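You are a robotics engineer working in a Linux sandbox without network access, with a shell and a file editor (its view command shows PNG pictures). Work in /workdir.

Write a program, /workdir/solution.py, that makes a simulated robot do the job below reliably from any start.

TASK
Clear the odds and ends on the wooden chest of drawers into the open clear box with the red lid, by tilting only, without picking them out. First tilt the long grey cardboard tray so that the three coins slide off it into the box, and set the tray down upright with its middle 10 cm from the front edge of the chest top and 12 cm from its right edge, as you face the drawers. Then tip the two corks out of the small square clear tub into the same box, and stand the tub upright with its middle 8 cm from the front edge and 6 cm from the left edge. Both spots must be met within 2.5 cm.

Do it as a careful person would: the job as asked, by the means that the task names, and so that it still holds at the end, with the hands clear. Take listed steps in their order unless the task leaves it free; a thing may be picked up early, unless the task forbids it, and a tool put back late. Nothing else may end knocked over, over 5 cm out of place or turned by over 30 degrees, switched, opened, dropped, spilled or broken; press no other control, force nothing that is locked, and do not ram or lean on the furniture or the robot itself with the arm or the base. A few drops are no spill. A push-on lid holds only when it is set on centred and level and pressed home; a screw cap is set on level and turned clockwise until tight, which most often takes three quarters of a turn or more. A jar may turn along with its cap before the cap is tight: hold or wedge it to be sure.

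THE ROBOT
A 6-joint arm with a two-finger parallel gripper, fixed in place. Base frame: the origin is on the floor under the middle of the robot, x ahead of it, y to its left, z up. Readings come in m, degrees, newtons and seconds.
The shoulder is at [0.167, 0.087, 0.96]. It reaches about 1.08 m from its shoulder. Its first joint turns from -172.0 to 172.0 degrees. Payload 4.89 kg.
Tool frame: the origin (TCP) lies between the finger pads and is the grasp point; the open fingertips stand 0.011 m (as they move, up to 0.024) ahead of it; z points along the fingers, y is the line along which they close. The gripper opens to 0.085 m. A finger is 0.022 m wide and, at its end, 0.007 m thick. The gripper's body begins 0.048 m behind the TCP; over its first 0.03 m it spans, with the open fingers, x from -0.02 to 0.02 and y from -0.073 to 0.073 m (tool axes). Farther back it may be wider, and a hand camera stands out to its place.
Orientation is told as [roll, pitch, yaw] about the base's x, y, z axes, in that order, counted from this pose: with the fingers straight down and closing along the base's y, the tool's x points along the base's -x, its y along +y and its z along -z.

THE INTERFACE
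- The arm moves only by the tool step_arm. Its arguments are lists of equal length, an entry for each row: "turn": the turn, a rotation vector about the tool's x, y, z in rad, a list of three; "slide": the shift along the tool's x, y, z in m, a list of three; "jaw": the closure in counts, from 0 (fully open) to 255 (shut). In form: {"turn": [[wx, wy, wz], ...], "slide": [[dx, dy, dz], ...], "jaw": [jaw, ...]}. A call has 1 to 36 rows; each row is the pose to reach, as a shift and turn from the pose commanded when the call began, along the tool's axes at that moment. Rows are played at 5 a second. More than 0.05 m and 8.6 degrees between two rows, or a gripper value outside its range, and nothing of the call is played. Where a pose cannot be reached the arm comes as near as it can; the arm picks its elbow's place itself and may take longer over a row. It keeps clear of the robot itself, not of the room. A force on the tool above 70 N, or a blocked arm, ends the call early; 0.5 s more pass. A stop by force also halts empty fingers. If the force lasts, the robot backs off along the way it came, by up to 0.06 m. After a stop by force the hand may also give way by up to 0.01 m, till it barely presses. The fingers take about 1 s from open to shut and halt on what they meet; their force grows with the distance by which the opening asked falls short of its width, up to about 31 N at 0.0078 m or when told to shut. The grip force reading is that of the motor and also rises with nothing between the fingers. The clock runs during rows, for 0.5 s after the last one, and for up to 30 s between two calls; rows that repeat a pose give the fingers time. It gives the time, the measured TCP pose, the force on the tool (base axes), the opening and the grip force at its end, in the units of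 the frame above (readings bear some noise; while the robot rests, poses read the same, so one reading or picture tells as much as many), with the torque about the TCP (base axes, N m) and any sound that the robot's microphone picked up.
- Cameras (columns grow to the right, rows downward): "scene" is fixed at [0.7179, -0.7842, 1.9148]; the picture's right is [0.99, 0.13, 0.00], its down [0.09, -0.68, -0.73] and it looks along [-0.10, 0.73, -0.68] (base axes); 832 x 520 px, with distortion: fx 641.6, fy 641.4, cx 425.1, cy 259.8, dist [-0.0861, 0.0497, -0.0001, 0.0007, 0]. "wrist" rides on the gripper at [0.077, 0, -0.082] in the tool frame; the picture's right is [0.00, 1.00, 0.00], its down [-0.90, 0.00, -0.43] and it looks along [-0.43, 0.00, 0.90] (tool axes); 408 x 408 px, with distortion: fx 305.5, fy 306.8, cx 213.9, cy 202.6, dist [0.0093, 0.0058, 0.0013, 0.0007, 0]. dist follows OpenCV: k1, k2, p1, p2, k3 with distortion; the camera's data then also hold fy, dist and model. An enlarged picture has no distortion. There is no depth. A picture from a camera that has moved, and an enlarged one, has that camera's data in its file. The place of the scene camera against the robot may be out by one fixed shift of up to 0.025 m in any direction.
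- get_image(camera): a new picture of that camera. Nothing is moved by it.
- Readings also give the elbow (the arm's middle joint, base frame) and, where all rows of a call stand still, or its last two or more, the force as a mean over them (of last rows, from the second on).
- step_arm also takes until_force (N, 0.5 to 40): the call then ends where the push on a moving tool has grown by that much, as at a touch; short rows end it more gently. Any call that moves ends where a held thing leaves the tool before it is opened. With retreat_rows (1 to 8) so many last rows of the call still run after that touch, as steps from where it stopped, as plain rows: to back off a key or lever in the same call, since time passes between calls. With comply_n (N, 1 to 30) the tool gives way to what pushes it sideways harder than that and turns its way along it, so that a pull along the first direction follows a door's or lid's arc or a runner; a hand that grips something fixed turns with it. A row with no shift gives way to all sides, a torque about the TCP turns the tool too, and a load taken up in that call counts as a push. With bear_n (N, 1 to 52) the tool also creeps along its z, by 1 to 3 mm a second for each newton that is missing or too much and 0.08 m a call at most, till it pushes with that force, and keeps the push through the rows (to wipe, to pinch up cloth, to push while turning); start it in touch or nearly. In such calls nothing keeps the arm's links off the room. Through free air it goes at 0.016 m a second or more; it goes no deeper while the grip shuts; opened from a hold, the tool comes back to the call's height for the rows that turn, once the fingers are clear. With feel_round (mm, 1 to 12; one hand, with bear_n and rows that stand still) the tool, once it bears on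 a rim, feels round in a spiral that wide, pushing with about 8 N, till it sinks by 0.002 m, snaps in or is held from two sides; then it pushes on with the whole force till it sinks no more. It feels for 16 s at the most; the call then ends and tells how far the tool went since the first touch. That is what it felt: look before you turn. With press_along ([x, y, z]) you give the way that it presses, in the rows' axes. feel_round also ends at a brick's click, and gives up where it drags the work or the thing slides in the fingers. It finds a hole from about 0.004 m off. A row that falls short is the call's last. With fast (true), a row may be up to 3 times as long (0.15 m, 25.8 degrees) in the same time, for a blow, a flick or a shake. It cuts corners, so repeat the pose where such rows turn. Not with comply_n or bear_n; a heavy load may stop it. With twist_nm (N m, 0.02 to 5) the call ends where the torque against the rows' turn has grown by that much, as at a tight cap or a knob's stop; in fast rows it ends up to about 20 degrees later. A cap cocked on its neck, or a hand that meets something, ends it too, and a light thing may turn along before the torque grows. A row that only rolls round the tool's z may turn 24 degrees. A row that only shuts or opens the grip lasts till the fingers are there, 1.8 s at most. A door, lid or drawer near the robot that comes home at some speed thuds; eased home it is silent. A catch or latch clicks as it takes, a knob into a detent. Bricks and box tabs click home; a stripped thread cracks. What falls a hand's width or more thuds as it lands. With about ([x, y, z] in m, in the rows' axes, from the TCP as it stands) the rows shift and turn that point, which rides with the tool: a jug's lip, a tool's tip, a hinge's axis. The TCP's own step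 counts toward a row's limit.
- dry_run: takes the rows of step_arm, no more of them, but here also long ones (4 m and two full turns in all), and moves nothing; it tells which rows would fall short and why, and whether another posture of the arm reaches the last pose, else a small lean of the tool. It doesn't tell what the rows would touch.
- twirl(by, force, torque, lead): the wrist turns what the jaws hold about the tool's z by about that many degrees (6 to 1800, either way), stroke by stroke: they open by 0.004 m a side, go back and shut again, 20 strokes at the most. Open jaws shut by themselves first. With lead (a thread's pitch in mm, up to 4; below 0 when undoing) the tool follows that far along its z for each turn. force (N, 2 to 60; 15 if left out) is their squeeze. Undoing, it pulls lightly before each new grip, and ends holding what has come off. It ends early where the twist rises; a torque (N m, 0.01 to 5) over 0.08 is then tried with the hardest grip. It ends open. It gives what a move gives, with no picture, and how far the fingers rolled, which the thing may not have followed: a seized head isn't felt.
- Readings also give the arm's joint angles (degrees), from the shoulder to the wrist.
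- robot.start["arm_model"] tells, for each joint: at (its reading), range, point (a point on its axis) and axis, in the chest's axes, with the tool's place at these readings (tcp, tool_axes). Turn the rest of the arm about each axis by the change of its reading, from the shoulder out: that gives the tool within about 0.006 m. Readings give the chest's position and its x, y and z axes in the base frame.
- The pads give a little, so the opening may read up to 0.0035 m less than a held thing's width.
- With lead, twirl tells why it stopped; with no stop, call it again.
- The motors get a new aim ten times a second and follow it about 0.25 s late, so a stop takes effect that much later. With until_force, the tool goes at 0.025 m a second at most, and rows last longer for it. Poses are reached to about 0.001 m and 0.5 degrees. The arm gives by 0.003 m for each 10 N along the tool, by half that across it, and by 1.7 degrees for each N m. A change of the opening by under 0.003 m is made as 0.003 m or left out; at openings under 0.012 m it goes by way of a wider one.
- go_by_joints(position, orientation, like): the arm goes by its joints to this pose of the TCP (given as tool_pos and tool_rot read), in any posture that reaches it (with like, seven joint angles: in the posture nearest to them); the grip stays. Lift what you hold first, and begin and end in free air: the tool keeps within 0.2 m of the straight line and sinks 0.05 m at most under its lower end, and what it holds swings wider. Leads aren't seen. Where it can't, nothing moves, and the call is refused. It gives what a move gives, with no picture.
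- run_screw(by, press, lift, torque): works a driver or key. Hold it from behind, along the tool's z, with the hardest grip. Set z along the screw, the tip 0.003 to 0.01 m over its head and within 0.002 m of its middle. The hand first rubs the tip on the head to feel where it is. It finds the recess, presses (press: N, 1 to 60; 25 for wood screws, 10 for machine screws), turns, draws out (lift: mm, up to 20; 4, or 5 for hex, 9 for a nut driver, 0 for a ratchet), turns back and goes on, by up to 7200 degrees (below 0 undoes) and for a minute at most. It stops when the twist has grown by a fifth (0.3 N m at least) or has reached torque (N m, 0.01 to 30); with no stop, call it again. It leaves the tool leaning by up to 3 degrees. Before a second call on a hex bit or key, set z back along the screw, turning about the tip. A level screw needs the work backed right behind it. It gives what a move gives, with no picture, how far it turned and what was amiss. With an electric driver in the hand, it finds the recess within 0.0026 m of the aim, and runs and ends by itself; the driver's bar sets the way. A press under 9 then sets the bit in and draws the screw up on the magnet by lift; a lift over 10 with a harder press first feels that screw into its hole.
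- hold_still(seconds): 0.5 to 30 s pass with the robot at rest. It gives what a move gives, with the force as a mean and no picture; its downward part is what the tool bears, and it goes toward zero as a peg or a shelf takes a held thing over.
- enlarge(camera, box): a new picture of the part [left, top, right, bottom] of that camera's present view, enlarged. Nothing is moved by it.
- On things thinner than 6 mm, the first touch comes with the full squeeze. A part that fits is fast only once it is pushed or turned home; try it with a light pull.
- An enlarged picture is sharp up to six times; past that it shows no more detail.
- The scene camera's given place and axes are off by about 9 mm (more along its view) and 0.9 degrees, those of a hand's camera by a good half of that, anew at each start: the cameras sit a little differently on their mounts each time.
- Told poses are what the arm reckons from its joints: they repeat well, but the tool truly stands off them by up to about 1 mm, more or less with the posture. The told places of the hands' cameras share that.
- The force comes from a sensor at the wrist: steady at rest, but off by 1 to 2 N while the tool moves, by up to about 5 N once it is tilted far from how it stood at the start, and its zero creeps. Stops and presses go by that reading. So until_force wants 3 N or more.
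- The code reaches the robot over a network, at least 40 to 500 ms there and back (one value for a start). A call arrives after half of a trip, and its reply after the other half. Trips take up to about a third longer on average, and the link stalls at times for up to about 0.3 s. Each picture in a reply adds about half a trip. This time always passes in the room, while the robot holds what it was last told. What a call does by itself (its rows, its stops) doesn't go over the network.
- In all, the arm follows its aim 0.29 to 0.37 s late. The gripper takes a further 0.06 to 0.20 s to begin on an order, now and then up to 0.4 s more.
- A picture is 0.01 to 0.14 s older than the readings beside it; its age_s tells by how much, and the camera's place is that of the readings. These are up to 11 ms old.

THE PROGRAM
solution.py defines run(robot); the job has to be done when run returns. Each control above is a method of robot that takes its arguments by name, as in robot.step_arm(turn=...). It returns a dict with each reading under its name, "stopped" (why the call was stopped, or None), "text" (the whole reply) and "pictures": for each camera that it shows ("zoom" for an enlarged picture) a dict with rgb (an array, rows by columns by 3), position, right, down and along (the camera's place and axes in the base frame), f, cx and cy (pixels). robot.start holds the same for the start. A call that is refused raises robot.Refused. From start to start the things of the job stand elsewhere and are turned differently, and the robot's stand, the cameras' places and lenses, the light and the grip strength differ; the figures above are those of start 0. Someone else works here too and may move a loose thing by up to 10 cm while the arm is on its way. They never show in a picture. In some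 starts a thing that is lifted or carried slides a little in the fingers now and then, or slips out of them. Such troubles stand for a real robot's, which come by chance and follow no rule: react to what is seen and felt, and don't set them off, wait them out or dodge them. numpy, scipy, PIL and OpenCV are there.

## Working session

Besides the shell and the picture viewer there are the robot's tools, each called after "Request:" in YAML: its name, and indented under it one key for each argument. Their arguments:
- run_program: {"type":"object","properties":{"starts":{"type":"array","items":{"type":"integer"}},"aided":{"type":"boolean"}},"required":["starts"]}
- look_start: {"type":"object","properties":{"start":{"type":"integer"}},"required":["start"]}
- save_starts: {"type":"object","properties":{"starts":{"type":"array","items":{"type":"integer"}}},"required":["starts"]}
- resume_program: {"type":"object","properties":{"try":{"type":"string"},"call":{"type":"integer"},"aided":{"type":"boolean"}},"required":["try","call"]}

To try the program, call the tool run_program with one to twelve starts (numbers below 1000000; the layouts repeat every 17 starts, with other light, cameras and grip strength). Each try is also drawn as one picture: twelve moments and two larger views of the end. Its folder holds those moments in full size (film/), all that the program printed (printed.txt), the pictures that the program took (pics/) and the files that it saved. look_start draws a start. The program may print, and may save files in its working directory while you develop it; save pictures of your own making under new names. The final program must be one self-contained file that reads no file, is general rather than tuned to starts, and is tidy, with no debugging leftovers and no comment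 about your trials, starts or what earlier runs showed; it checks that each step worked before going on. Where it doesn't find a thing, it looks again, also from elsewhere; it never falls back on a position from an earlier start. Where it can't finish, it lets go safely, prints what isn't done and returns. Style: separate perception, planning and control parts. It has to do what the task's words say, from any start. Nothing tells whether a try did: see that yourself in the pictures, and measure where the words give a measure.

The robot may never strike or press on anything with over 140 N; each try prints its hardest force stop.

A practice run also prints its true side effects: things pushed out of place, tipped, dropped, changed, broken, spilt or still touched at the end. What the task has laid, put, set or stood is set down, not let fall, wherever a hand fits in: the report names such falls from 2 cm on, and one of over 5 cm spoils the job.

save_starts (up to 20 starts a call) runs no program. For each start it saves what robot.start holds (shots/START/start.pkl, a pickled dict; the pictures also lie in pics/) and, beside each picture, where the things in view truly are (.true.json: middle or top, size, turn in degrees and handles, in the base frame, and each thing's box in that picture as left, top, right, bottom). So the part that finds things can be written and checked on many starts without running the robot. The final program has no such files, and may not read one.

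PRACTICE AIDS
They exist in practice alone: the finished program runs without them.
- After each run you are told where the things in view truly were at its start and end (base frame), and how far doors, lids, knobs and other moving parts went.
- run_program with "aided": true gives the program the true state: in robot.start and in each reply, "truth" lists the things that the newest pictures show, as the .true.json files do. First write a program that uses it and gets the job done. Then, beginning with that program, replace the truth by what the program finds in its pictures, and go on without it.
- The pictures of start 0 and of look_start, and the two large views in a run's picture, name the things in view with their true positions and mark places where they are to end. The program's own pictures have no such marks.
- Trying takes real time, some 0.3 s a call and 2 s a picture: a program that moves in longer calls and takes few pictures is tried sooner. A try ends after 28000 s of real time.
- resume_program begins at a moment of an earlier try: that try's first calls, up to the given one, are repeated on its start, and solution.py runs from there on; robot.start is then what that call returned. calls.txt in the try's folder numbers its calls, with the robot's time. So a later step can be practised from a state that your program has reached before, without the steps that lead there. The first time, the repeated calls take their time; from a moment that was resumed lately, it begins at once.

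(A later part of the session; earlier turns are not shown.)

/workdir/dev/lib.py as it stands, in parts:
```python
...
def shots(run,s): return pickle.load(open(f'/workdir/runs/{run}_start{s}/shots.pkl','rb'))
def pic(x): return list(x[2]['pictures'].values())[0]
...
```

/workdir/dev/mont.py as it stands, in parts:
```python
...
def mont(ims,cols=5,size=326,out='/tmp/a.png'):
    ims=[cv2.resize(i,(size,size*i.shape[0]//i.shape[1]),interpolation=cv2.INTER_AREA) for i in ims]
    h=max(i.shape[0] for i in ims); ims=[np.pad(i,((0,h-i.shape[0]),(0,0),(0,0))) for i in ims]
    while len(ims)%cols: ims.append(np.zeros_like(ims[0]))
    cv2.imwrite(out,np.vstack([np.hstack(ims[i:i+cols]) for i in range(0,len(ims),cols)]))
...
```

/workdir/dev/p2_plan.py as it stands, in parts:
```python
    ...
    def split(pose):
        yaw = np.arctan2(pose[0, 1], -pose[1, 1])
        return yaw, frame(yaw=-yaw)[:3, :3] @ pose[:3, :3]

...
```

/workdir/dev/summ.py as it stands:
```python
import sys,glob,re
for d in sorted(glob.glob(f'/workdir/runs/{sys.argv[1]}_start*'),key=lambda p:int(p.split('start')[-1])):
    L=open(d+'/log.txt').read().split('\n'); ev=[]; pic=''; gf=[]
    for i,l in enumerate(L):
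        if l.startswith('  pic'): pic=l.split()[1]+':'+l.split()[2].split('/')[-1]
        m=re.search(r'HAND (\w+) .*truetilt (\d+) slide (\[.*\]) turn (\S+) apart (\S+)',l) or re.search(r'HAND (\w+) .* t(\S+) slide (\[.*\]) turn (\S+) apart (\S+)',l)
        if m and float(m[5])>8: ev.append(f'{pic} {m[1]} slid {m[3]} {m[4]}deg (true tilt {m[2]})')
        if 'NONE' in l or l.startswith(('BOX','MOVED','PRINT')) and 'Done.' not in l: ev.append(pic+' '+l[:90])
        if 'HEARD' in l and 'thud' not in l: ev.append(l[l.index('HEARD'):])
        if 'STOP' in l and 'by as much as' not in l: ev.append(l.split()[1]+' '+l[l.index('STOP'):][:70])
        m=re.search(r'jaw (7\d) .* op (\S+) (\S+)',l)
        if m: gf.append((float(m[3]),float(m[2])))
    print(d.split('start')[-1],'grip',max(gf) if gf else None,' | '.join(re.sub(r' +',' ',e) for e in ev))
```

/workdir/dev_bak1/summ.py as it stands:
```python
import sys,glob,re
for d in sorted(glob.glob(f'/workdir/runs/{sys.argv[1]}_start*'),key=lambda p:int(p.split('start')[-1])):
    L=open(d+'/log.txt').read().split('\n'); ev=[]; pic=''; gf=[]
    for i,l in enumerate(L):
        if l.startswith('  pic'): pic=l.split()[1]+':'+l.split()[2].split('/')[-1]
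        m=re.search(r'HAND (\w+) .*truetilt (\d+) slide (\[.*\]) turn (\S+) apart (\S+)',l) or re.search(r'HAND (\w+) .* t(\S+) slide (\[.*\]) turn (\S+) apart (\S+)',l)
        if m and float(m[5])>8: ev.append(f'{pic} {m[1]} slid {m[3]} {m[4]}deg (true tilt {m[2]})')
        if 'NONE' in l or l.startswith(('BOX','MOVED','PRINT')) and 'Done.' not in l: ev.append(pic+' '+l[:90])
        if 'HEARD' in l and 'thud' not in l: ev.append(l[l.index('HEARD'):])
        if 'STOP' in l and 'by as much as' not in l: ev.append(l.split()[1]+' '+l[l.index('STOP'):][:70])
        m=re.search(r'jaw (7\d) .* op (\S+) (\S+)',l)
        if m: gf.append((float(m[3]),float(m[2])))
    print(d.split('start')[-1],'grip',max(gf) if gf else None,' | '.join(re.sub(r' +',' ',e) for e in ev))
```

Request:
run_program:
  starts: [17,18,19,20,21,22,23,24,25,26,27,28]
  aided: true

```text
start 17: the program ran to its end; ended at 161 s after 56 calls; force stops 0; side effects: none; picture: runs/012_start17/film.png
truly, at the start (base frame, m): egg tray middle [0.93, 0.01, 0.896], turned -90.0 degrees; leftovers box middle [0.85, 0.21, 0.925], turned -90.0 degrees; coin middle [0.93, -0.025, 0.89], turned -90.0 degrees; coin middle [0.93, 0.01, 0.89], turned -90.0 degrees; coin middle [0.93, 0.045, 0.89], turned -90.0 degrees; hall chest top top [0.78, 0.21, 0.885], turned -90.0 degrees; small tub middle [0.76, 0.38, 0.9], turned -90.0 degrees; cork middle [0.773, 0.38, 0.909], turned -90.0 degrees; cork middle [0.747, 0.38, 0.909], turned -90.0 degrees
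truly, at the end (base frame, m): egg tray middle [0.78, 0.031, 0.896], turned -90.0 degrees; leftovers box middle [0.85, 0.21, 0.925], turned -90.0 degrees; coin middle [0.823, 0.151, 0.89], turned -104.0 degrees; coin middle [0.817, 0.251, 0.89], turned -97.0 degrees; coin middle [0.879, 0.202, 0.89], turned -23.0 degrees; hall chest top top [0.78, 0.21, 0.885], turned -90.0 degrees; small tub middle [0.762, 0.448, 0.9], turned -89.0 degrees; cork middle [0.847, 0.226, 0.899], turned -21.0 degrees; cork middle [0.834, 0.251, 0.9], turned 160.0 degrees; fuse board cover middle [1.016, 0.205, 1.42], turned to 0.0 degrees (shut 0.0, open 110.0); sockets breaker middle [1.039, 0.16, 1.426], turned to 60.0 degrees (shut 0.0, open 60.0); cooker breaker middle [1.039, 0.26, 1.426], turned to 60.0 degrees (shut 0.0, open 60.0); leftovers box lid middle [0.958, 0.21, 1.036], turned to 115.0 degrees (shut 0.0, open 115.0); battery charger plug middle [1.09, 0.26, 1.185], turned -90.0 degrees
truly, parts that move: fuse board cover turns from 0 (shut) to 110 (open) degrees: 0 at the start, 0 to 0 on the way, 0 at the end; cooker breaker turns from 0 (shut) to 60 (open) degrees: 60 at the start, 60 to 60 on the way, 60 at the end; sockets breaker turns from 0 (shut) to 60 (open) degrees: 60 at the start, 60 to 60 on the way, 60 at the end; leftovers box lid turns from 0 (shut) to 115 (open) degrees: 115 at the start, 115 to 115 on the way, 115 at the end; hall chest top drawer slides from 0 (shut) to 290 (open) mm: 0 at the start, 0 to 0 on the way, 0 at the end; hall chest second drawer slides from 0 (shut) to 290 (open) mm: 0 at the start, 0 to 0 on the way, 0 at the end; sprung minus contact slides from 0 (shut) to 3 (open) mm: -0 at the start, -0 to -0 on the way, -0 at the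 end; hall light switch slides from 0 (shut) to 3 (open) mm: -0 at the start, -0 to -0 on the way, -0 at the end
Done.

start 18: the program ran to its end; ended at 211 s after 69 calls; force stops 0; side effects: none; picture: runs/012_start18/film.png
truly, at the start (base frame, m): egg tray middle [0.88, 0.01, 0.896], turned -90.0 degrees; leftovers box middle [0.8, 0.21, 0.925], turned -90.0 degrees; coin middle [0.88, -0.025, 0.89], turned -90.0 degrees; coin middle [0.88, 0.01, 0.89], turned -90.0 degrees; coin middle [0.88, 0.045, 0.89], turned -90.0 degrees; hall chest top top [0.73, 0.21, 0.885], turned -90.0 degrees; small tub middle [0.71, 0.38, 0.9], turned -90.0 degrees; cork middle [0.723, 0.38, 0.909], turned -90.0 degrees; cork middle [0.697, 0.38, 0.909], turned -90.0 degrees
truly, at the end (base frame, m): egg tray middle [0.732, 0.031, 0.896], turned -90.0 degrees; leftovers box middle [0.8, 0.21, 0.925], turned -90.0 degrees; coin middle [0.741, 0.227, 0.89], turned -173.0 degrees; coin middle [0.772, 0.22, 0.89], turned 146.0 degrees; coin middle [0.743, 0.222, 0.892], turned -129.0 degrees; hall chest top top [0.73, 0.21, 0.885], turned -90.0 degrees; small tub middle [0.713, 0.448, 0.9], turned -90.0 degrees; cork middle [0.828, 0.183, 0.899], turned -120.0 degrees; cork middle [0.849, 0.228, 0.899], turned 140.0 degrees; leftovers box lid middle [0.908, 0.21, 1.036], turned to 115.0 degrees (shut 0.0, open 115.0); fuse board cover middle [0.966, 0.205, 1.42], turned to 0.0 degrees (shut 0.0, open 110.0); sockets breaker middle [0.989, 0.16, 1.426], turned to 60.0 degrees (shut 0.0, open 60.0); cooker breaker middle [0.989, 0.26, 1.426], turned to 60.0 degrees (shut 0.0, open 60.0); battery charger plug middle [1.04, 0.26, 1.185], turned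 -90.0 degrees
truly, parts that move: fuse board cover turns from 0 (shut) to 110 (open) degrees: 0 at the start, 0 to 0 on the way, 0 at the end; cooker breaker turns from 0 (shut) to 60 (open) degrees: 60 at the start, 60 to 60 on the way, 60 at the end; sockets breaker turns from 0 (shut) to 60 (open) degrees: 60 at the start, 60 to 60 on the way, 60 at the end; leftovers box lid turns from 0 (shut) to 115 (open) degrees: 115 at the start, 115 to 115 on the way, 115 at the end; hall chest top drawer slides from 0 (shut) to 290 (open) mm: 0 at the start, 0 to 0 on the way, 0 at the end; hall chest second drawer slides from 0 (shut) to 290 (open) mm: 0 at the start, 0 to 0 on the way, 0 at the end; hall light switch slides from 0 (shut) to 3 (open) mm: -0 at the start, -0 to -0 on the way, -0 at the end; sprung minus contact slides from 0 (shut) to 3 (open) mm: -0 at the start, -0 to -0 on the way, -0 at the end
Note: the tub slipped out of the fingers; looking again.
Done.

start 19: the program ran to its end; ended at 170 s after 53 calls; force stops 0; side effects: none; picture: runs/012_start19/film.png
truly, at the start (base frame, m): egg tray middle [0.88, -0.04, 0.896], turned -90.0 degrees; leftovers box middle [0.8, 0.16, 0.925], turned -90.0 degrees; coin middle [0.88, -0.075, 0.89], turned -90.0 degrees; coin middle [0.88, -0.04, 0.89], turned -90.0 degrees; coin middle [0.88, -0.005, 0.89], turned -90.0 degrees; hall chest top top [0.73, 0.16, 0.885], turned -90.0 degrees; small tub middle [0.71, 0.33, 0.9], turned -90.0 degrees; cork middle [0.723, 0.33, 0.909], turned -90.0 degrees; cork middle [0.697, 0.33, 0.909], turned -90.0 degrees
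truly, at the end (base frame, m): egg tray middle [0.732, -0.019, 0.896], turned -90.0 degrees; leftovers box middle [0.8, 0.16, 0.925], turned -90.0 degrees; coin middle [0.785, 0.134, 0.89], turned 90.0 degrees; coin middle [0.748, 0.148, 0.89], turned 85.0 degrees; coin middle [0.815, 0.16, 0.89], turned -29.0 degrees; hall chest top top [0.73, 0.16, 0.885], turned -90.0 degrees; small tub middle [0.712, 0.399, 0.9], turned -90.0 degrees; cork middle [0.806, 0.206, 0.899], turned -49.0 degrees; cork middle [0.852, 0.117, 0.899], turned -173.0 degrees; fuse board cover middle [0.966, 0.155, 1.42], turned to 0.0 degrees (shut 0.0, open 110.0); cooker breaker middle [0.989, 0.21, 1.426], turned to 60.0 degrees (shut 0.0, open 60.0); leftovers box lid middle [0.908, 0.16, 1.036], turned to 115.0 degrees (shut 0.0, open 115.0); battery charger plug middle [1.04, 0.21, 1.185], turned -90.0 degrees
truly, parts that move: fuse board cover turns from 0 (shut) to 110 (open) degrees: 0 at the start, 0 to 0 on the way, 0 at the end; cooker breaker turns from 0 (shut) to 60 (open) degrees: 60 at the start, 60 to 60 on the way, 60 at the end; leftovers box lid turns from 0 (shut) to 115 (open) degrees: 115 at the start, 115 to 115 on the way, 115 at the end; hall chest top drawer slides from 0 (shut) to 290 (open) mm: 0 at the start, 0 to 0 on the way, 0 at the end; hall chest second drawer slides from 0 (shut) to 290 (open) mm: 0 at the start, 0 to 0 on the way, 0 at the end; hall light switch slides from 0 (shut) to 3 (open) mm: -0 at the start, -0 to -0 on the way, -0 at the end; sprung minus contact slides from 0 (shut) to 3 (open) mm: -0 at the start, -0 to -0 on the way, -0 at the end
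Done.

start 20: the program ran to its end; ended at 157 s after 52 calls; force stops 0; side effects: none; picture: runs/012_start20/film.png
truly, at the start (base frame, m): egg tray middle [0.93, 0.01, 0.896], turned -90.0 degrees; leftovers box middle [0.85, 0.21, 0.925], turned -90.0 degrees; coin middle [0.93, -0.025, 0.89], turned -90.0 degrees; coin middle [0.93, 0.01, 0.89], turned -90.0 degrees; coin middle [0.93, 0.045, 0.89], turned -90.0 degrees; hall chest top top [0.78, 0.21, 0.885], turned -90.0 degrees; small tub middle [0.76, 0.38, 0.9], turned -90.0 degrees; cork middle [0.773, 0.38, 0.909], turned -90.0 degrees; cork middle [0.747, 0.38, 0.909], turned -90.0 degrees
truly, at the end (base frame, m): egg tray middle [0.78, 0.027, 0.896], turned -90.0 degrees; leftovers box middle [0.85, 0.21, 0.925], turned -90.0 degrees; coin middle [0.822, 0.18, 0.89], turned -68.0 degrees; coin middle [0.81, 0.24, 0.89], turned -126.0 degrees; coin middle [0.852, 0.214, 0.89], turned -14.0 degrees; hall chest top top [0.78, 0.21, 0.885], turned -90.0 degrees; small tub middle [0.763, 0.447, 0.9], turned -90.0 degrees; cork middle [0.847, 0.163, 0.899], turned 167.0 degrees; cork middle [0.842, 0.247, 0.899], turned -19.0 degrees; fuse board cover middle [1.016, 0.205, 1.42], turned to 0.0 degrees (shut 0.0, open 110.0); leftovers box lid middle [0.958, 0.21, 1.036], turned to 115.0 degrees (shut 0.0, open 115.0)
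truly, parts that move: fuse board cover turns from 0 (shut) to 110 (open) degrees: 0 at the start, 0 to 0 on the way, 0 at the end; leftovers box lid turns from 0 (shut) to 115 (open) degrees: 115 at the start, 115 to 115 on the way, 115 at the end; hall chest top drawer slides from 0 (shut) to 290 (open) mm: 0 at the start, 0 to 0 on the way, 0 at the end; hall chest second drawer slides from 0 (shut) to 290 (open) mm: 0 at the start, 0 to 0 on the way, 0 at the end; sprung minus contact slides from 0 (shut) to 3 (open) mm: -0 at the start, -0 to -0 on the way, -0 at the end
Done.

start 21: the program ran to its end; ended at 154 s after 51 calls; force stops 0; side effects: none; picture: runs/012_start21/film.png
truly, at the start (base frame, m): egg tray middle [0.88, 0.01, 0.896], turned -90.0 degrees; leftovers box middle [0.8, 0.21, 0.925], turned -90.0 degrees; coin middle [0.88, -0.025, 0.89], turned -90.0 degrees; coin middle [0.88, 0.01, 0.89], turned -90.0 degrees; coin middle [0.88, 0.045, 0.89], turned -90.0 degrees; hall chest top top [0.73, 0.21, 0.885], turned -90.0 degrees; small tub middle [0.71, 0.38, 0.9], turned -90.0 degrees; cork middle [0.723, 0.38, 0.909], turned -90.0 degrees; cork middle [0.697, 0.38, 0.909], turned -90.0 degrees
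truly, at the end (base frame, m): egg tray middle [0.733, 0.029, 0.896], turned -90.0 degrees; leftovers box middle [0.8, 0.21, 0.925], turned -90.0 degrees; coin middle [0.744, 0.224, 0.89], turned -178.0 degrees; coin middle [0.746, 0.243, 0.891], turned -96.0 degrees; coin middle [0.741, 0.176, 0.89], turned 113.0 degrees; hall chest top top [0.73, 0.21, 0.885], turned -90.0 degrees; small tub middle [0.714, 0.446, 0.9], turned -90.0 degrees; cork middle [0.844, 0.164, 0.899], turned -110.0 degrees; cork middle [0.833, 0.25, 0.899], turned 131.0 degrees; fuse board cover middle [0.966, 0.205, 1.42], turned to 0.0 degrees (shut 0.0, open 110.0); sockets breaker middle [0.989, 0.16, 1.426], turned to 60.0 degrees (shut 0.0, open 60.0); cooker breaker middle [0.989, 0.26, 1.426], turned to 60.0 degrees (shut 0.0, open 60.0); leftovers box lid middle [0.908, 0.21, 1.036], turned to 115.0 degrees (shut 0.0, open 115.0); battery charger plug middle [1.04, 0.26, 1.185], turned -90.0 degrees
truly, parts that move: fuse board cover turns from 0 (shut) to 110 (open) degrees: 0 at the start, 0 to 0 on the way, 0 at the end; cooker breaker turns from 0 (shut) to 60 (open) degrees: 60 at the start, 60 to 60 on the way, 60 at the end; sockets breaker turns from 0 (shut) to 60 (open) degrees: 60 at the start, 60 to 60 on the way, 60 at the end; leftovers box lid turns from 0 (shut) to 115 (open) degrees: 115 at the start, 115 to 115 on the way, 115 at the end; hall chest top drawer slides from 0 (shut) to 290 (open) mm: 0 at the start, 0 to 0 on the way, 0 at the end; hall chest second drawer slides from 0 (shut) to 290 (open) mm: 0 at the start, 0 to 0 on the way, 0 at the end; hall light switch slides from 0 (shut) to 3 (open) mm: -0 at the start, -0 to -0 on the way, -0 at the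 end; sprung minus contact slides from 0 (shut) to 3 (open) mm: -0 at the start, -0 to -0 on the way, -0 at the end
Done.

start 22: the program ran to its end; ended at 161 s after 53 calls; force stops 0; side effects: none; picture: runs/012_start22/film.png
truly, at the start (base frame, m): egg tray middle [0.88, -0.04, 0.896], turned -90.0 degrees; leftovers box middle [0.8, 0.16, 0.925], turned -90.0 degrees; coin middle [0.88, -0.075, 0.89], turned -90.0 degrees; coin middle [0.88, -0.04, 0.89], turned -90.0 degrees; coin middle [0.88, -0.005, 0.89], turned -90.0 degrees; hall chest top top [0.73, 0.16, 0.885], turned -90.0 degrees; small tub middle [0.71, 0.33, 0.9], turned -90.0 degrees; cork middle [0.723, 0.33, 0.909], turned -90.0 degrees; cork middle [0.697, 0.33, 0.909], turned -90.0 degrees
truly, at the end (base frame, m): egg tray middle [0.732, -0.018, 0.896], turned -91.0 degrees; leftovers box middle [0.8, 0.16, 0.925], turned -90.0 degrees; coin middle [0.746, 0.109, 0.89], turned -67.0 degrees; coin middle [0.743, 0.216, 0.89], turned -83.0 degrees; coin middle [0.817, 0.157, 0.89], turned 178.0 degrees; hall chest top top [0.73, 0.16, 0.885], turned -90.0 degrees; small tub middle [0.714, 0.399, 0.9], turned -90.0 degrees; cork middle [0.819, 0.123, 0.899], turned -173.0 degrees; cork middle [0.783, 0.118, 0.899], turned -157.0 degrees; fuse board cover middle [0.966, 0.155, 1.42], turned to 0.0 degrees (shut 0.0, open 110.0); sockets breaker middle [0.989, 0.11, 1.426], turned to 60.0 degrees (shut 0.0, open 60.0); leftovers box lid middle [0.908, 0.16, 1.036], turned to 115.0 degrees (shut 0.0, open 115.0); battery charger plug middle [1.04, 0.21, 1.185], turned -90.0 degrees
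truly, parts that move: fuse board cover turns from 0 (shut) to 110 (open) degrees: 0 at the start, 0 to 0 on the way, 0 at the end; sockets breaker turns from 0 (shut) to 60 (open) degrees: 60 at the start, 60 to 60 on the way, 60 at the end; leftovers box lid turns from 0 (shut) to 115 (open) degrees: 115 at the start, 115 to 115 on the way, 115 at the end; hall chest top drawer slides from 0 (shut) to 290 (open) mm: 0 at the start, 0 to 0 on the way, 0 at the end; hall chest second drawer slides from 0 (shut) to 290 (open) mm: 0 at the start, 0 to 0 on the way, 0 at the end; hall light switch slides from 0 (shut) to 3 (open) mm: -0 at the start, -0 to -0 on the way, -0 at the end; sprung minus contact slides from 0 (shut) to 3 (open) mm: -0 at the start, -0 to -0 on the way, -0 at the end
Done.

start 23: the program ran to its end; ended at 174 s after 59 calls; force stops 0; side effects: none; picture: runs/012_start23/film.png
truly, at the start (base frame, m): egg tray middle [0.93, 0.01, 0.896], turned -90.0 degrees; leftovers box middle [0.85, 0.21, 0.925], turned -90.0 degrees; coin middle [0.93, -0.025, 0.89], turned -90.0 degrees; coin middle [0.93, 0.01, 0.89], turned -90.0 degrees; coin middle [0.93, 0.045, 0.89], turned -90.0 degrees; hall chest top top [0.78, 0.21, 0.885], turned -90.0 degrees; small tub middle [0.76, 0.38, 0.9], turned -90.0 degrees; cork middle [0.773, 0.38, 0.909], turned -90.0 degrees; cork middle [0.747, 0.38, 0.909], turned -90.0 degrees
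truly, at the end (base frame, m): egg tray middle [0.78, 0.033, 0.896], turned -90.0 degrees; leftovers box middle [0.849, 0.21, 0.925], turned -90.0 degrees; coin middle [0.885, 0.185, 0.89], turned -129.0 degrees; coin middle [0.8, 0.222, 0.89], turned -39.0 degrees; coin middle [0.863, 0.217, 0.89], turned -13.0 degrees; hall chest top top [0.78, 0.21, 0.885], turned -90.0 degrees; small tub middle [0.762, 0.449, 0.9], turned -90.0 degrees; cork middle [0.829, 0.166, 0.899], turned 132.0 degrees; cork middle [0.796, 0.172, 0.9], turned -25.0 degrees; fuse board cover middle [1.016, 0.205, 1.42], turned to 0.0 degrees (shut 0.0, open 110.0); sockets breaker middle [1.039, 0.16, 1.426], turned to 60.0 degrees (shut 0.0, open 60.0); cooker breaker middle [1.039, 0.26, 1.426], turned to 60.0 degrees (shut 0.0, open 60.0); leftovers box lid middle [0.958, 0.209, 1.036], turned to 115.0 degrees (shut 0.0, open 115.0); battery charger plug middle [1.09, 0.26, 1.185], turned -90.0 degrees
truly, parts that move: fuse board cover turns from 0 (shut) to 110 (open) degrees: 0 at the start, 0 to 0 on the way, 0 at the end; cooker breaker turns from 0 (shut) to 60 (open) degrees: 60 at the start, 60 to 60 on the way, 60 at the end; sockets breaker turns from 0 (shut) to 60 (open) degrees: 60 at the start, 60 to 60 on the way, 60 at the end; leftovers box lid turns from 0 (shut) to 115 (open) degrees: 115 at the start, 115 to 115 on the way, 115 at the end; hall chest top drawer slides from 0 (shut) to 290 (open) mm: 0 at the start, 0 to 0 on the way, 0 at the end; hall chest second drawer slides from 0 (shut) to 290 (open) mm: 0 at the start, 0 to 0 on the way, 0 at the end; sprung minus contact slides from 0 (shut) to 3 (open) mm: -0 at the start, -0 to -0 on the way, -0 at the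 end; hall light switch slides from 0 (shut) to 3 (open) mm: -0 at the start, -0 to -0 on the way, -0 at the end
Done.

start 24: the program ran to its end; ended at 149 s after 51 calls; force stops 0; side effects: none; picture: runs/012_start24/film.png
truly, at the start (base frame, m): egg tray middle [0.88, 0.01, 0.896], turned -90.0 degrees; leftovers box middle [0.8, 0.21, 0.925], turned -90.0 degrees; coin middle [0.88, -0.025, 0.89], turned -90.0 degrees; coin middle [0.88, 0.01, 0.89], turned -90.0 degrees; coin middle [0.88, 0.045, 0.89], turned -90.0 degrees; hall chest top top [0.73, 0.21, 0.885], turned -90.0 degrees; small tub middle [0.71, 0.38, 0.9], turned -90.0 degrees; cork middle [0.723, 0.38, 0.909], turned -90.0 degrees; cork middle [0.697, 0.38, 0.909], turned -90.0 degrees
truly, at the end (base frame, m): egg tray middle [0.73, 0.029, 0.896], turned -90.0 degrees; leftovers box middle [0.8, 0.21, 0.925], turned -90.0 degrees; coin middle [0.775, 0.237, 0.89], turned 15.0 degrees; coin middle [0.75, 0.21, 0.89], turned 156.0 degrees; coin middle [0.746, 0.242, 0.89], turned -132.0 degrees; hall chest top top [0.73, 0.21, 0.885], turned -90.0 degrees; small tub middle [0.713, 0.447, 0.9], turned -90.0 degrees; cork middle [0.831, 0.201, 0.899], turned -75.0 degrees; cork middle [0.836, 0.172, 0.907], turned 20.0 degrees; fuse board cover middle [0.966, 0.205, 1.42], turned to 0.0 degrees (shut 0.0, open 110.0); sockets breaker middle [0.989, 0.16, 1.426], turned to 60.0 degrees (shut 0.0, open 60.0); cooker breaker middle [0.989, 0.26, 1.426], turned to 60.0 degrees (shut 0.0, open 60.0); leftovers box lid middle [0.908, 0.21, 1.036], turned to 115.0 degrees (shut 0.0, open 115.0); battery charger plug middle [1.04, 0.26, 1.185], turned -90.0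 degrees
truly, parts that move: fuse board cover turns from 0 (shut) to 110 (open) degrees: 0 at the start, 0 to 0 on the way, 0 at the end; cooker breaker turns from 0 (shut) to 60 (open) degrees: 60 at the start, 60 to 60 on the way, 60 at the end; sockets breaker turns from 0 (shut) to 60 (open) degrees: 60 at the start, 60 to 60 on the way, 60 at the end; leftovers box lid turns from 0 (shut) to 115 (open) degrees: 115 at the start, 115 to 115 on the way, 115 at the end; hall chest top drawer slides from 0 (shut) to 290 (open) mm: 0 at the start, 0 to 0 on the way, 0 at the end; hall chest second drawer slides from 0 (shut) to 290 (open) mm: 0 at the start, 0 to 0 on the way, 0 at the end; hall light switch slides from 0 (shut) to 3 (open) mm: -0 at the start, -0 to -0 on the way, -0 at the end; sprung minus contact slides from 0 (shut) to 3 (open) mm: -0 at the start, -0 to -0 on the way, -0 at the end
Done.

start 25: the program ran to its end; ended at 159 s after 53 calls; force stops 0; side effects: none; picture: runs/012_start25/film.png
truly, at the start (base frame, m): egg tray middle [0.88, -0.04, 0.896], turned -90.0 degrees; leftovers box middle [0.8, 0.16, 0.925], turned -90.0 degrees; coin middle [0.88, -0.075, 0.89], turned -90.0 degrees; coin middle [0.88, -0.04, 0.89], turned -90.0 degrees; coin middle [0.88, -0.005, 0.89], turned -90.0 degrees; hall chest top top [0.73, 0.16, 0.885], turned -90.0 degrees; small tub middle [0.71, 0.33, 0.9], turned -90.0 degrees; cork middle [0.723, 0.33, 0.909], turned -90.0 degrees; cork middle [0.697, 0.33, 0.909], turned -90.0 degrees
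truly, at the end (base frame, m): egg tray middle [0.732, -0.022, 0.896], turned -90.0 degrees; leftovers box middle [0.8, 0.16, 0.925], turned -90.0 degrees; coin middle [0.74, 0.176, 0.89], turned 157.0 degrees; coin middle [0.764, 0.168, 0.89], turned -175.0 degrees; coin middle [0.774, 0.176, 0.892], turned -111.0 degrees; hall chest top top [0.73, 0.16, 0.885], turned -90.0 degrees; small tub middle [0.712, 0.4, 0.9], turned -90.0 degrees; cork middle [0.828, 0.122, 0.899], turned -117.0 degrees; cork middle [0.856, 0.099, 0.909], turned 173.0 degrees; fuse board cover middle [0.966, 0.156, 1.42], turned to 0.0 degrees (shut 0.0, open 110.0); cooker breaker middle [0.989, 0.21, 1.426], turned to 60.0 degrees (shut 0.0, open 60.0); leftovers box lid middle [0.908, 0.16, 1.036], turned to 115.0 degrees (shut 0.0, open 115.0); battery charger plug middle [1.04, 0.21, 1.185], turned -90.0 degrees
truly, parts that move: fuse board cover turns from 0 (shut) to 110 (open) degrees: 0 at the start, 0 to 0 on the way, 0 at the end; cooker breaker turns from 0 (shut) to 60 (open) degrees: 60 at the start, 60 to 60 on the way, 60 at the end; leftovers box lid turns from 0 (shut) to 115 (open) degrees: 115 at the start, 115 to 115 on the way, 115 at the end; hall chest top drawer slides from 0 (shut) to 290 (open) mm: 0 at the start, 0 to 0 on the way, 0 at the end; hall chest second drawer slides from 0 (shut) to 290 (open) mm: 0 at the start, 0 to 0 on the way, 0 at the end; hall light switch slides from 0 (shut) to 3 (open) mm: -0 at the start, -0 to -0 on the way, -0 at the end; sprung minus contact slides from 0 (shut) to 3 (open) mm: -0 at the start, -0 to -0 on the way, -0 at the end
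Done.

start 26: the program ran to its end; ended at 147 s after 54 calls; force stops 0; side effects: none; picture: runs/012_start26/film.png
truly, at the start (base frame, m): egg tray middle [0.93, 0.01, 0.896], turned -90.0 degrees; leftovers box middle [0.85, 0.21, 0.925], turned -90.0 degrees; coin middle [0.93, -0.025, 0.89], turned -90.0 degrees; coin middle [0.93, 0.01, 0.89], turned -90.0 degrees; coin middle [0.93, 0.045, 0.89], turned -90.0 degrees; hall chest top top [0.78, 0.21, 0.885], turned -90.0 degrees; small tub middle [0.76, 0.38, 0.9], turned -90.0 degrees; cork middle [0.773, 0.38, 0.909], turned -90.0 degrees; cork middle [0.747, 0.38, 0.909], turned -90.0 degrees
truly, at the end (base frame, m): egg tray middle [0.782, 0.031, 0.896], turned -90.0 degrees; leftovers box middle [0.85, 0.21, 0.925], turned -90.0 degrees; coin middle [0.823, 0.21, 0.89], turned -130.0 degrees; coin middle [0.888, 0.198, 0.89], turned -19.0 degrees; hall chest top top [0.78, 0.21, 0.885], turned -90.0 degrees; small tub middle [0.765, 0.448, 0.9], turned -90.0 degrees; cork middle [0.794, 0.166, 0.901], turned -17.0 degrees; cork middle [0.847, 0.16, 0.899], turned -9.0 degrees; fuse board cover middle [1.016, 0.206, 1.42], turned to 0.0 degrees (shut 0.0, open 110.0); cooker breaker middle [1.039, 0.26, 1.426], turned to 60.0 degrees (shut 0.0, open 60.0); leftovers box lid middle [0.958, 0.21, 1.036], turned to 115.0 degrees (shut 0.0, open 115.0); battery charger plug middle [1.09, 0.26, 1.185], turned -90.0 degrees
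truly, parts that move: fuse board cover turns from 0 (shut) to 110 (open) degrees: 0 at the start, 0 to 0 on the way, 0 at the end; cooker breaker turns from 0 (shut) to 60 (open) degrees: 60 at the start, 60 to 60 on the way, 60 at the end; leftovers box lid turns from 0 (shut) to 115 (open) degrees: 115 at the start, 115 to 115 on the way, 115 at the end; hall chest top drawer slides from 0 (shut) to 290 (open) mm: 0 at the start, 0 to 0 on the way, 0 at the end; hall chest second drawer slides from 0 (shut) to 290 (open) mm: 0 at the start, 0 to 0 on the way, 0 at the end; sprung minus contact slides from 0 (shut) to 3 (open) mm: -0 at the start, -0 to -0 on the way, -0 at the end; hall light switch slides from 0 (shut) to 3 (open) mm: -0 at the start, -0 to -0 on the way, -0 at the end
Done.

start 27: the program ran to its end; ended at 153 s after 51 calls; force stops 0; side effects: none; picture: runs/012_start27/film.png
truly, at the start (base frame, m): egg tray middle [0.88, 0.01, 0.896], turned -90.0 degrees; leftovers box middle [0.8, 0.21, 0.925], turned -90.0 degrees; coin middle [0.88, -0.025, 0.89], turned -90.0 degrees; coin middle [0.88, 0.01, 0.89], turned -90.0 degrees; coin middle [0.88, 0.045, 0.89], turned -90.0 degrees; hall chest top top [0.73, 0.21, 0.885], turned -90.0 degrees; small tub middle [0.71, 0.38, 0.9], turned -90.0 degrees; cork middle [0.723, 0.38, 0.909], turned -90.0 degrees; cork middle [0.697, 0.38, 0.909], turned -90.0 degrees
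truly, at the end (base frame, m): egg tray middle [0.733, 0.029, 0.896], turned -90.0 degrees; leftovers box middle [0.8, 0.21, 0.925], turned -90.0 degrees; coin middle [0.786, 0.233, 0.89], turned 60.0 degrees; coin middle [0.757, 0.186, 0.892], turned -2.0 degrees; coin middle [0.757, 0.19, 0.89], turned 131.0 degrees; hall chest top top [0.73, 0.21, 0.885], turned -90.0 degrees; small tub middle [0.713, 0.448, 0.9], turned -90.0 degrees; cork middle [0.801, 0.162, 0.899], turned 142.0 degrees; cork middle [0.759, 0.159, 0.899], turned 133.0 degrees; fuse board cover middle [0.966, 0.205, 1.42], turned to 0.0 degrees (shut 0.0, open 110.0); cooker breaker middle [0.989, 0.26, 1.426], turned to 60.0 degrees (shut 0.0, open 60.0); leftovers box lid middle [0.908, 0.21, 1.036], turned to 115.0 degrees (shut 0.0, open 115.0); battery charger plug middle [1.04, 0.26, 1.185], turned -90.0 degrees
truly, parts that move: fuse board cover turns from 0 (shut) to 110 (open) degrees: 0 at the start, 0 to 0 on the way, 0 at the end; cooker breaker turns from 0 (shut) to 60 (open) degrees: 60 at the start, 60 to 60 on the way, 60 at the end; leftovers box lid turns from 0 (shut) to 115 (open) degrees: 115 at the start, 115 to 115 on the way, 115 at the end; hall chest top drawer slides from 0 (shut) to 290 (open) mm: 0 at the start, 0 to 0 on the way, 0 at the end; hall chest second drawer slides from 0 (shut) to 290 (open) mm: 0 at the start, 0 to 0 on the way, 0 at the end; hall light switch slides from 0 (shut) to 3 (open) mm: -0 at the start, -0 to -0 on the way, -0 at the end; sprung minus contact slides from 0 (shut) to 3 (open) mm: -0 at the start, -0 to -0 on the way, -0 at the end
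Done.

start 28: the program ran to its end; ended at 164 s after 53 calls; force stops 0; side effects: none; picture: runs/012_start28/film.png
truly, at the start (base frame, m): egg tray middle [0.88, -0.04, 0.896], turned -90.0 degrees; leftovers box middle [0.8, 0.16, 0.925], turned -90.0 degrees; coin middle [0.88, -0.075, 0.89], turned -90.0 degrees; coin middle [0.88, -0.04, 0.89], turned -90.0 degrees; coin middle [0.88, -0.005, 0.89], turned -90.0 degrees; hall chest top top [0.73, 0.16, 0.885], turned -90.0 degrees; small tub middle [0.71, 0.33, 0.9], turned -90.0 degrees; cork middle [0.723, 0.33, 0.909], turned -90.0 degrees; cork middle [0.697, 0.33, 0.909], turned -90.0 degrees
truly, at the end (base frame, m): egg tray middle [0.731, -0.022, 0.896], turned -90.0 degrees; leftovers box middle [0.8, 0.16, 0.925], turned -90.0 degrees; coin middle [0.743, 0.149, 0.89], turned 122.0 degrees; coin middle [0.769, 0.208, 0.901], turned 73.0 degrees; coin middle [0.823, 0.15, 0.89], turned 121.0 degrees; small tub middle [0.713, 0.396, 0.9], turned -91.0 degrees; cork middle [0.791, 0.144, 0.909], turned -142.0 degrees; cork middle [0.824, 0.105, 0.909], turned 66.0 degrees; fuse board cover middle [0.966, 0.155, 1.42], turned to 0.0 degrees (shut 0.0, open 110.0); sockets breaker middle [0.989, 0.11, 1.426], turned to 60.0 degrees (shut 0.0, open 60.0); cooker breaker middle [0.989, 0.21, 1.426], turned to 60.0 degrees (shut 0.0, open 60.0); leftovers box lid middle [0.908, 0.16, 1.036], turned to 115.0 degrees (shut 0.0, open 115.0); battery charger plug middle [1.04, 0.21, 1.185], turned -90.0 degrees
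truly, parts that move: fuse board cover turns from 0 (shut) to 110 (open) degrees: 0 at the start, 0 to 0 on the way, 0 at the end; cooker breaker turns from 0 (shut) to 60 (open) degrees: 60 at the start, 60 to 60 on the way, 60 at the end; sockets breaker turns from 0 (shut) to 60 (open) degrees: 60 at the start, 60 to 60 on the way, 60 at the end; leftovers box lid turns from 0 (shut) to 115 (open) degrees: 115 at the start, 115 to 115 on the way, 115 at the end; hall chest top drawer slides from 0 (shut) to 290 (open) mm: 0 at the start, 0 to 0 on the way, 0 at the end; hall chest second drawer slides from 0 (shut) to 290 (open) mm: 0 at the start, 0 to 0 on the way, 0 at the end; hall light switch slides from 0 (shut) to 3 (open) mm: -0 at the start, -0 to -0 on the way, -0 at the end; sprung minus contact slides from 0 (shut) to 3 (open) mm: -0 at the start, -0 to -0 on the way, -0 at the end
Done.
```

```bash
cd /workdir/dev; python summ.py 012; echo; sed -n '/pic 10/,/pic 16/p' ../runs/012_start18/log.txt | cut -c1-190; echo; grep -n -B1 -A40 'pic 5 ' ../runs/012_start23/log.txt | cut -c1-180 | cut -d- -f2-
```

```text
17 grip (11.6, 0.0635) 8:set_down tray slid [-0.1 2.7 -2.7] 3.6deg (true tilt 1) | 14:pour tub slid [-0.5 0.6 -8.5] -1.4deg (true tilt 1)
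18 grip (10.1, 0.0637) 14:pour tub slid [ 8.4 -2.2 -5.8] 1.6deg (true tilt 2) | 139.0 STOP stopped in row 7: the held thing left the tool; the commanded pos | 15:set_down PRINT Note: the tub slipped out of the fingers; looking again.
19 grip (7.2, 0.0641) 5:pick_up tray slid [ 0.5 -1.4 -4.1] 3.9deg (true tilt 1)
20 grip (10.2, 0.0637) 
21 grip (7.0, 0.064) 
22 grip (11.2, 0.0637) 5:pick_up tray slid [ 0.5 -0.7 -4.3] 2.7deg (true tilt 1)
23 grip (8.5, 0.0636) 7:pour tray slid [ 2. 10.1 -2.4] 3.6deg (true tilt 5)
24 grip (9.7, 0.0632) 5:pick_up tray slid [ 0.1 -0.8 -4.4] 3.1deg (true tilt 0)
25 grip (8.9, 0.0624) 7:pour tray slid [-0.8 12.9 -0.8] 0.1deg (true tilt 1)
26 grip (8.6, 0.0637) 8:set_down tray slid [-0. 2.3 -2.3] 3.7deg (true tilt 2)
27 grip (10.5, 0.0637) 5:pick_up tray slid [-0. -0.3 -5.3] 2.7deg (true tilt 0)
28 grip (11.3, 0.0637) 

  pic 10 look_at/pick_up 
CONT tub [709 379 885] h0.2 t0.0 err [-1.  -1.3  0.1] truetilt 0
LOAD tub True
  step 99.1 9 jaw 0 [0.7012, 0.3782, 0.9083] [-0.2, 54.9, 180.0] op 0.0848 0.1 F [1.0, 1.0, 1.9]  
  pic 11 look_at/pick_up 
CONT tub [709 379 885] h0.2 t0.0 err [-1.1 -1.  -0.1] truetilt 0
LOAD tub True
  step 101.8 3 jaw 99 [0.7011, 0.3783, 0.9084] [-0.2, 54.9, 180.0] op 0.0602 26.1 F [0.8, 1.1, 2.2]  
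  step 104.4 8 jaw 99 [0.7015, 0.379, 0.9778] [-0.2, 54.9, 180.0] op 0.0602 26.1 F [1.2, 0.9, 0.8]  
  pic 12 look_at_hold/pick_up 
HAND tub [710 378 954] h-0.1 t1.0 err [-1.1 -0.9 -0.3] truetilt 0 slide [ 0.2 -0.2 -1.1] turn 0.8 apart 1.6
LOAD tub True
  step 110.5 13 jaw 99 [0.7453, 0.2237, 1.0235] [0.1, 55.3, 165.4] op 0.0602 26.1 F [1.3, 1.8, 1.0]  
  pic 13 look_at_hold/pour 
HAND tub [ 753  221 1000] h-14.9 t0.6 err [-0.9 -0.4 -0.3] truetilt 0 slide [ 0.1 -0.  -0.7] turn 0.3 apart 1.0
LOAD tub True
  step 117.3 18 jaw 99 [0.7773, 0.2449, 1.0199] [0.0, -8.0, 124.2] op 0.0602 26.0 F [-0.8, -0.6, -0.3]  
  step 121.9 18 jaw 99 [0.8032, 0.2069, 1.0515] [0.9, -80.1, 104.1] op 0.0602 26.0 F [0.1, 1.3, 0.5]  HEARD thud, thud
  step 128.1 26 jaw 99 [0.7444, 0.2231, 1.043] [-0.1, 55.3, 165.6] op 0.0602 26.4 F [1.0, 0.9, 1.3]  
  pic 14 look_at_hold/pour 
HAND tub [ 761  218 1014] h-13.7 t1.9 err [-1.5 -1.  -0.7] truetilt 2 slide [ 8.4 -2.2 -5.8] turn 1.6 apart 11.7
LOAD tub False
  step 134.4 16 jaw 99 [0.6966, 0.4492, 0.9823] [0.6, 53.7, 179.6] op 0.0602 26.3 F [0.8, 0.5, 1.1]  
  pic 15 look_at_hold/set_down 
HAND tub [714 448 953] h-0.3 t0.9 err [-1.6 -1.1 -0.6] truetilt 0 slide [ 0.2 -0.   0.2] turn 0.6 apart 0.8
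LOAD tub False
  step 139.0 7 jaw 99 [0.6946, 0.4495, 0.937] [-0.1, 53.1, 179.6] op 0.0528 0.1 F [0.8, 0.8, 1.9] STOP stopped in row 7: the held thing left the tool; the commanded pose is now the measured 
PRINT Note: the tub slipped out of the fingers; looking again.
  step 141.1 3 jaw 0 [0.6946, 0.4495, 0.9369] [-0.1, 53.1, 179.6] op 0.0851 0.0 F [0.8, 0.8, 1.9]  
  step 145.0 8 jaw 0 [0.6946, 0.4493, 1.0067] [-0.1, 53.1, 179.6] op 0.0851 0.0 F [0.9, 0.8, 0.8]  
  step 148.2 11 jaw 0 [0.6797, 0.2688, 1.315] [0.0, 32.0, -179.9] op 0.0851 0.1 F [0.3, 0.3, 0.5]  
  pic 16 look_down/survey 

  step 29.8 9 jaw 74 [0.9145, 0.0016, 0.9786] [-0.2, 45.1, -89.8] op 0.0636 8.4 F [-0.3, -0.3, -2.6]  
19:  pic 5 look_at_hold/pick_up 
HAND tray [914  10 953] h90.4 t1.9 err [-0.2  0.3 -1. ] truetilt 0 slide [ 0.1 -0.9 -1.2] turn 1.6 apart 3.5
LOAD tray True
  step 36.8 12 jaw 74 [0.82, 0.1033, 1.0238] [0.1, 45.1, -105.2] op 0.0636 7.7 F [-0.5, -0.3, -1.7]  
  pic 6 look_at_hold/pour 
HAND tray [ 821  112 1000] h74.4 t0.6 err [-0.9  1.2  0.5] truetilt 0 slide [-0.3  1.2  0.5] turn -0.9 apart 2.4
LOAD tray True
  step 44.8 20 jaw 74 [0.8928, 0.1652, 1.0679] [0.0, -15.5, -46.6] op 0.0636 8.5 F [-1.0, -0.2, 0.7]  
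  step 49.6 20 jaw 74 [0.8033, 0.2229, 1.017] [-160.5, -89.9, 145.5] op 0.0636 7.9 F [-4.7, -2.6, 3.7]  
  step 53.5 15 jaw 74 [0.8928, 0.166, 1.0666] [0.0, -15.4, -46.1] op 0.0636 7.6 F [-0.8, -0.1, 0.8]  
  step 57.3 15 jaw 74 [0.8208, 0.1025, 1.0247] [0.1, 45.2, -104.8] op 0.0636 7.7 F [-1.1, -0.1, -1.4]  
  pic 7 look_at_hold/pour 
HAND tray [824 122 998] h75.2 t4.0 err [-1.   2.4  0.8] truetilt 5 slide [ 2.  10.1 -2.4] turn 3.6 apart 17.3
LOAD tray True
  step 61.7 3 jaw 74 [0.8178, 0.0918, 1.0371] [-0.3, 41.0, -105.1] op 0.0636 8.0 F [0.1, 0.0, -2.0]  
  pic 8 look_at_hold/pour 
HAND tray [ 821  109 1009] h75.1 t0.1 err [-1.4  1.5  1.2] truetilt 1 slide [-0.2 -0.4  0.1] turn 0.2 apart 0.7
LOAD tray True
  step 69.5 20 jaw 74 [0.8948, 0.1642, 1.0781] [-0.2, -18.9, -46.6] op 0.0636 8.5 F [-0.7, 0.0, 0.4]  
  step 74.3 20 jaw 74 [0.7943, 0.2272, 1.021] [171.1, -86.6, 173.8] op 0.0636 7.7 F [-4.5, -2.2, 4.5]  
  step 78.1 15 jaw 74 [0.8949, 0.164, 1.0792] [-0.3, -19.4, -46.5] op 0.0636 7.8 F [-1.4, -0.5, 0.6]  
  step 82.0 15 jaw 74 [0.8184, 0.093, 1.0372] [0.0, 41.3, -105.0] op 0.0636 8.3 F [-0.5, -0.2, -2.1]  
  pic 9 look_at_hold/pour 
HAND tray [ 822  112 1007] h74.9 t0.3 err [-1.   1.8  1.1] truetilt 1 slide [ 0.2  1.2 -2.1] turn 0.0 apart 2.8
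LOAD tray False
  step 87.4 9 jaw 74 [0.7802, 0.0146, 0.984] [-0.6, 41.5, -90.1] op 0.0636 8.1 F [-0.9, 0.5, -2.4]  
  pic 10 look_at_hold/set_down 
HAND tray [779  33 955] h90.1 t0.4 err [-1.3  0.4  1.8] truetilt 2 slide [ 0.   0.5 -1.6] turn 0.2 apart 2.2
LOAD tray False
  step 92.3 6 jaw 74 [0.7812, 0.0148, 0.9373] [-0.6, 41.5, -90.6] op 0.0636 8.4 F [-0.3, 0.3, -2.1]  
  step 95.8 21 jaw 74 [0.7804, 0.0148, 0.9161] [-0.4, 41.5, -90.5] op 0.0636 7.7 F [-0.6, -0.1, -0.3] STOP stopped in row 14: the force on the tool changed by as much as was ask
  step 97.7 3 jaw 0 [0.7804, 0.0148, 0.9161] [-0.5, 41.5, -90.6] op 0.0852 0.1 F [-0.7, -0.3, -1.5]  
  step 100.1 8 jaw 0 [0.781, 0.0146, 0.9843] [-0.3, 41.0, -89.7] op 0.0852 0.1 F [-0.9, 0.6, -2.2]  
  pic 11 look_at/set_down 
CONT tray [779  33 885] h89.9 t0.0 err [-0.6 -0.2  0.1] truetilt 0
LOAD tray False
  step 109.6 24 jaw 0 [0.6966, 0.1995, 0.9827] [0.0, 47.6, 45.5] op 0.0852 0.0 F [-2.9, 2.0, 1.1]  
  step 115.2 24 jaw 0 [0.7511, 0.3823, 0.9789] [0.5, 54.9, -179.0] op 0.0852 0.0 F [-2.5, -2.3, 1.8]  
  pic 12 look_at/pick_up 
CONT tub [758 382 886] h0.2 t0.0 err [-1.9  1.9  0.9] truetilt 0
LOAD tub True
```

```bash
cd /workdir/dev; cat > show2.py <<'E'
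# usage: show2.py RUN:START:idx ...
from lib import *
ims=[]
for a in sys.argv[1:]:
    r,s,ii=a.split(':'); sh=shots(r,s)[0]
    for i in ii.split(','):
        im=np.ascontiguousarray(pic(sh[int(i)])['rgb'][:,:,::-1]); cv2.putText(im,f'{s}:{i} {sh[int(i)][0][-12:]}',(5,25),0,0.8,(255,0,255),2); ims.append(im)
n=len(ims); mont(ims,min(n,4) if n<=8 else 5,380 if n<=8 else 300)
E
OMP_NUM_THREADS=1 python show2.py 012:18:11,12,13,14,15 012:23:5,6,7,8,9 012:26:7,9,-2,-1 012:28:-1
```

```text
(no output)
```

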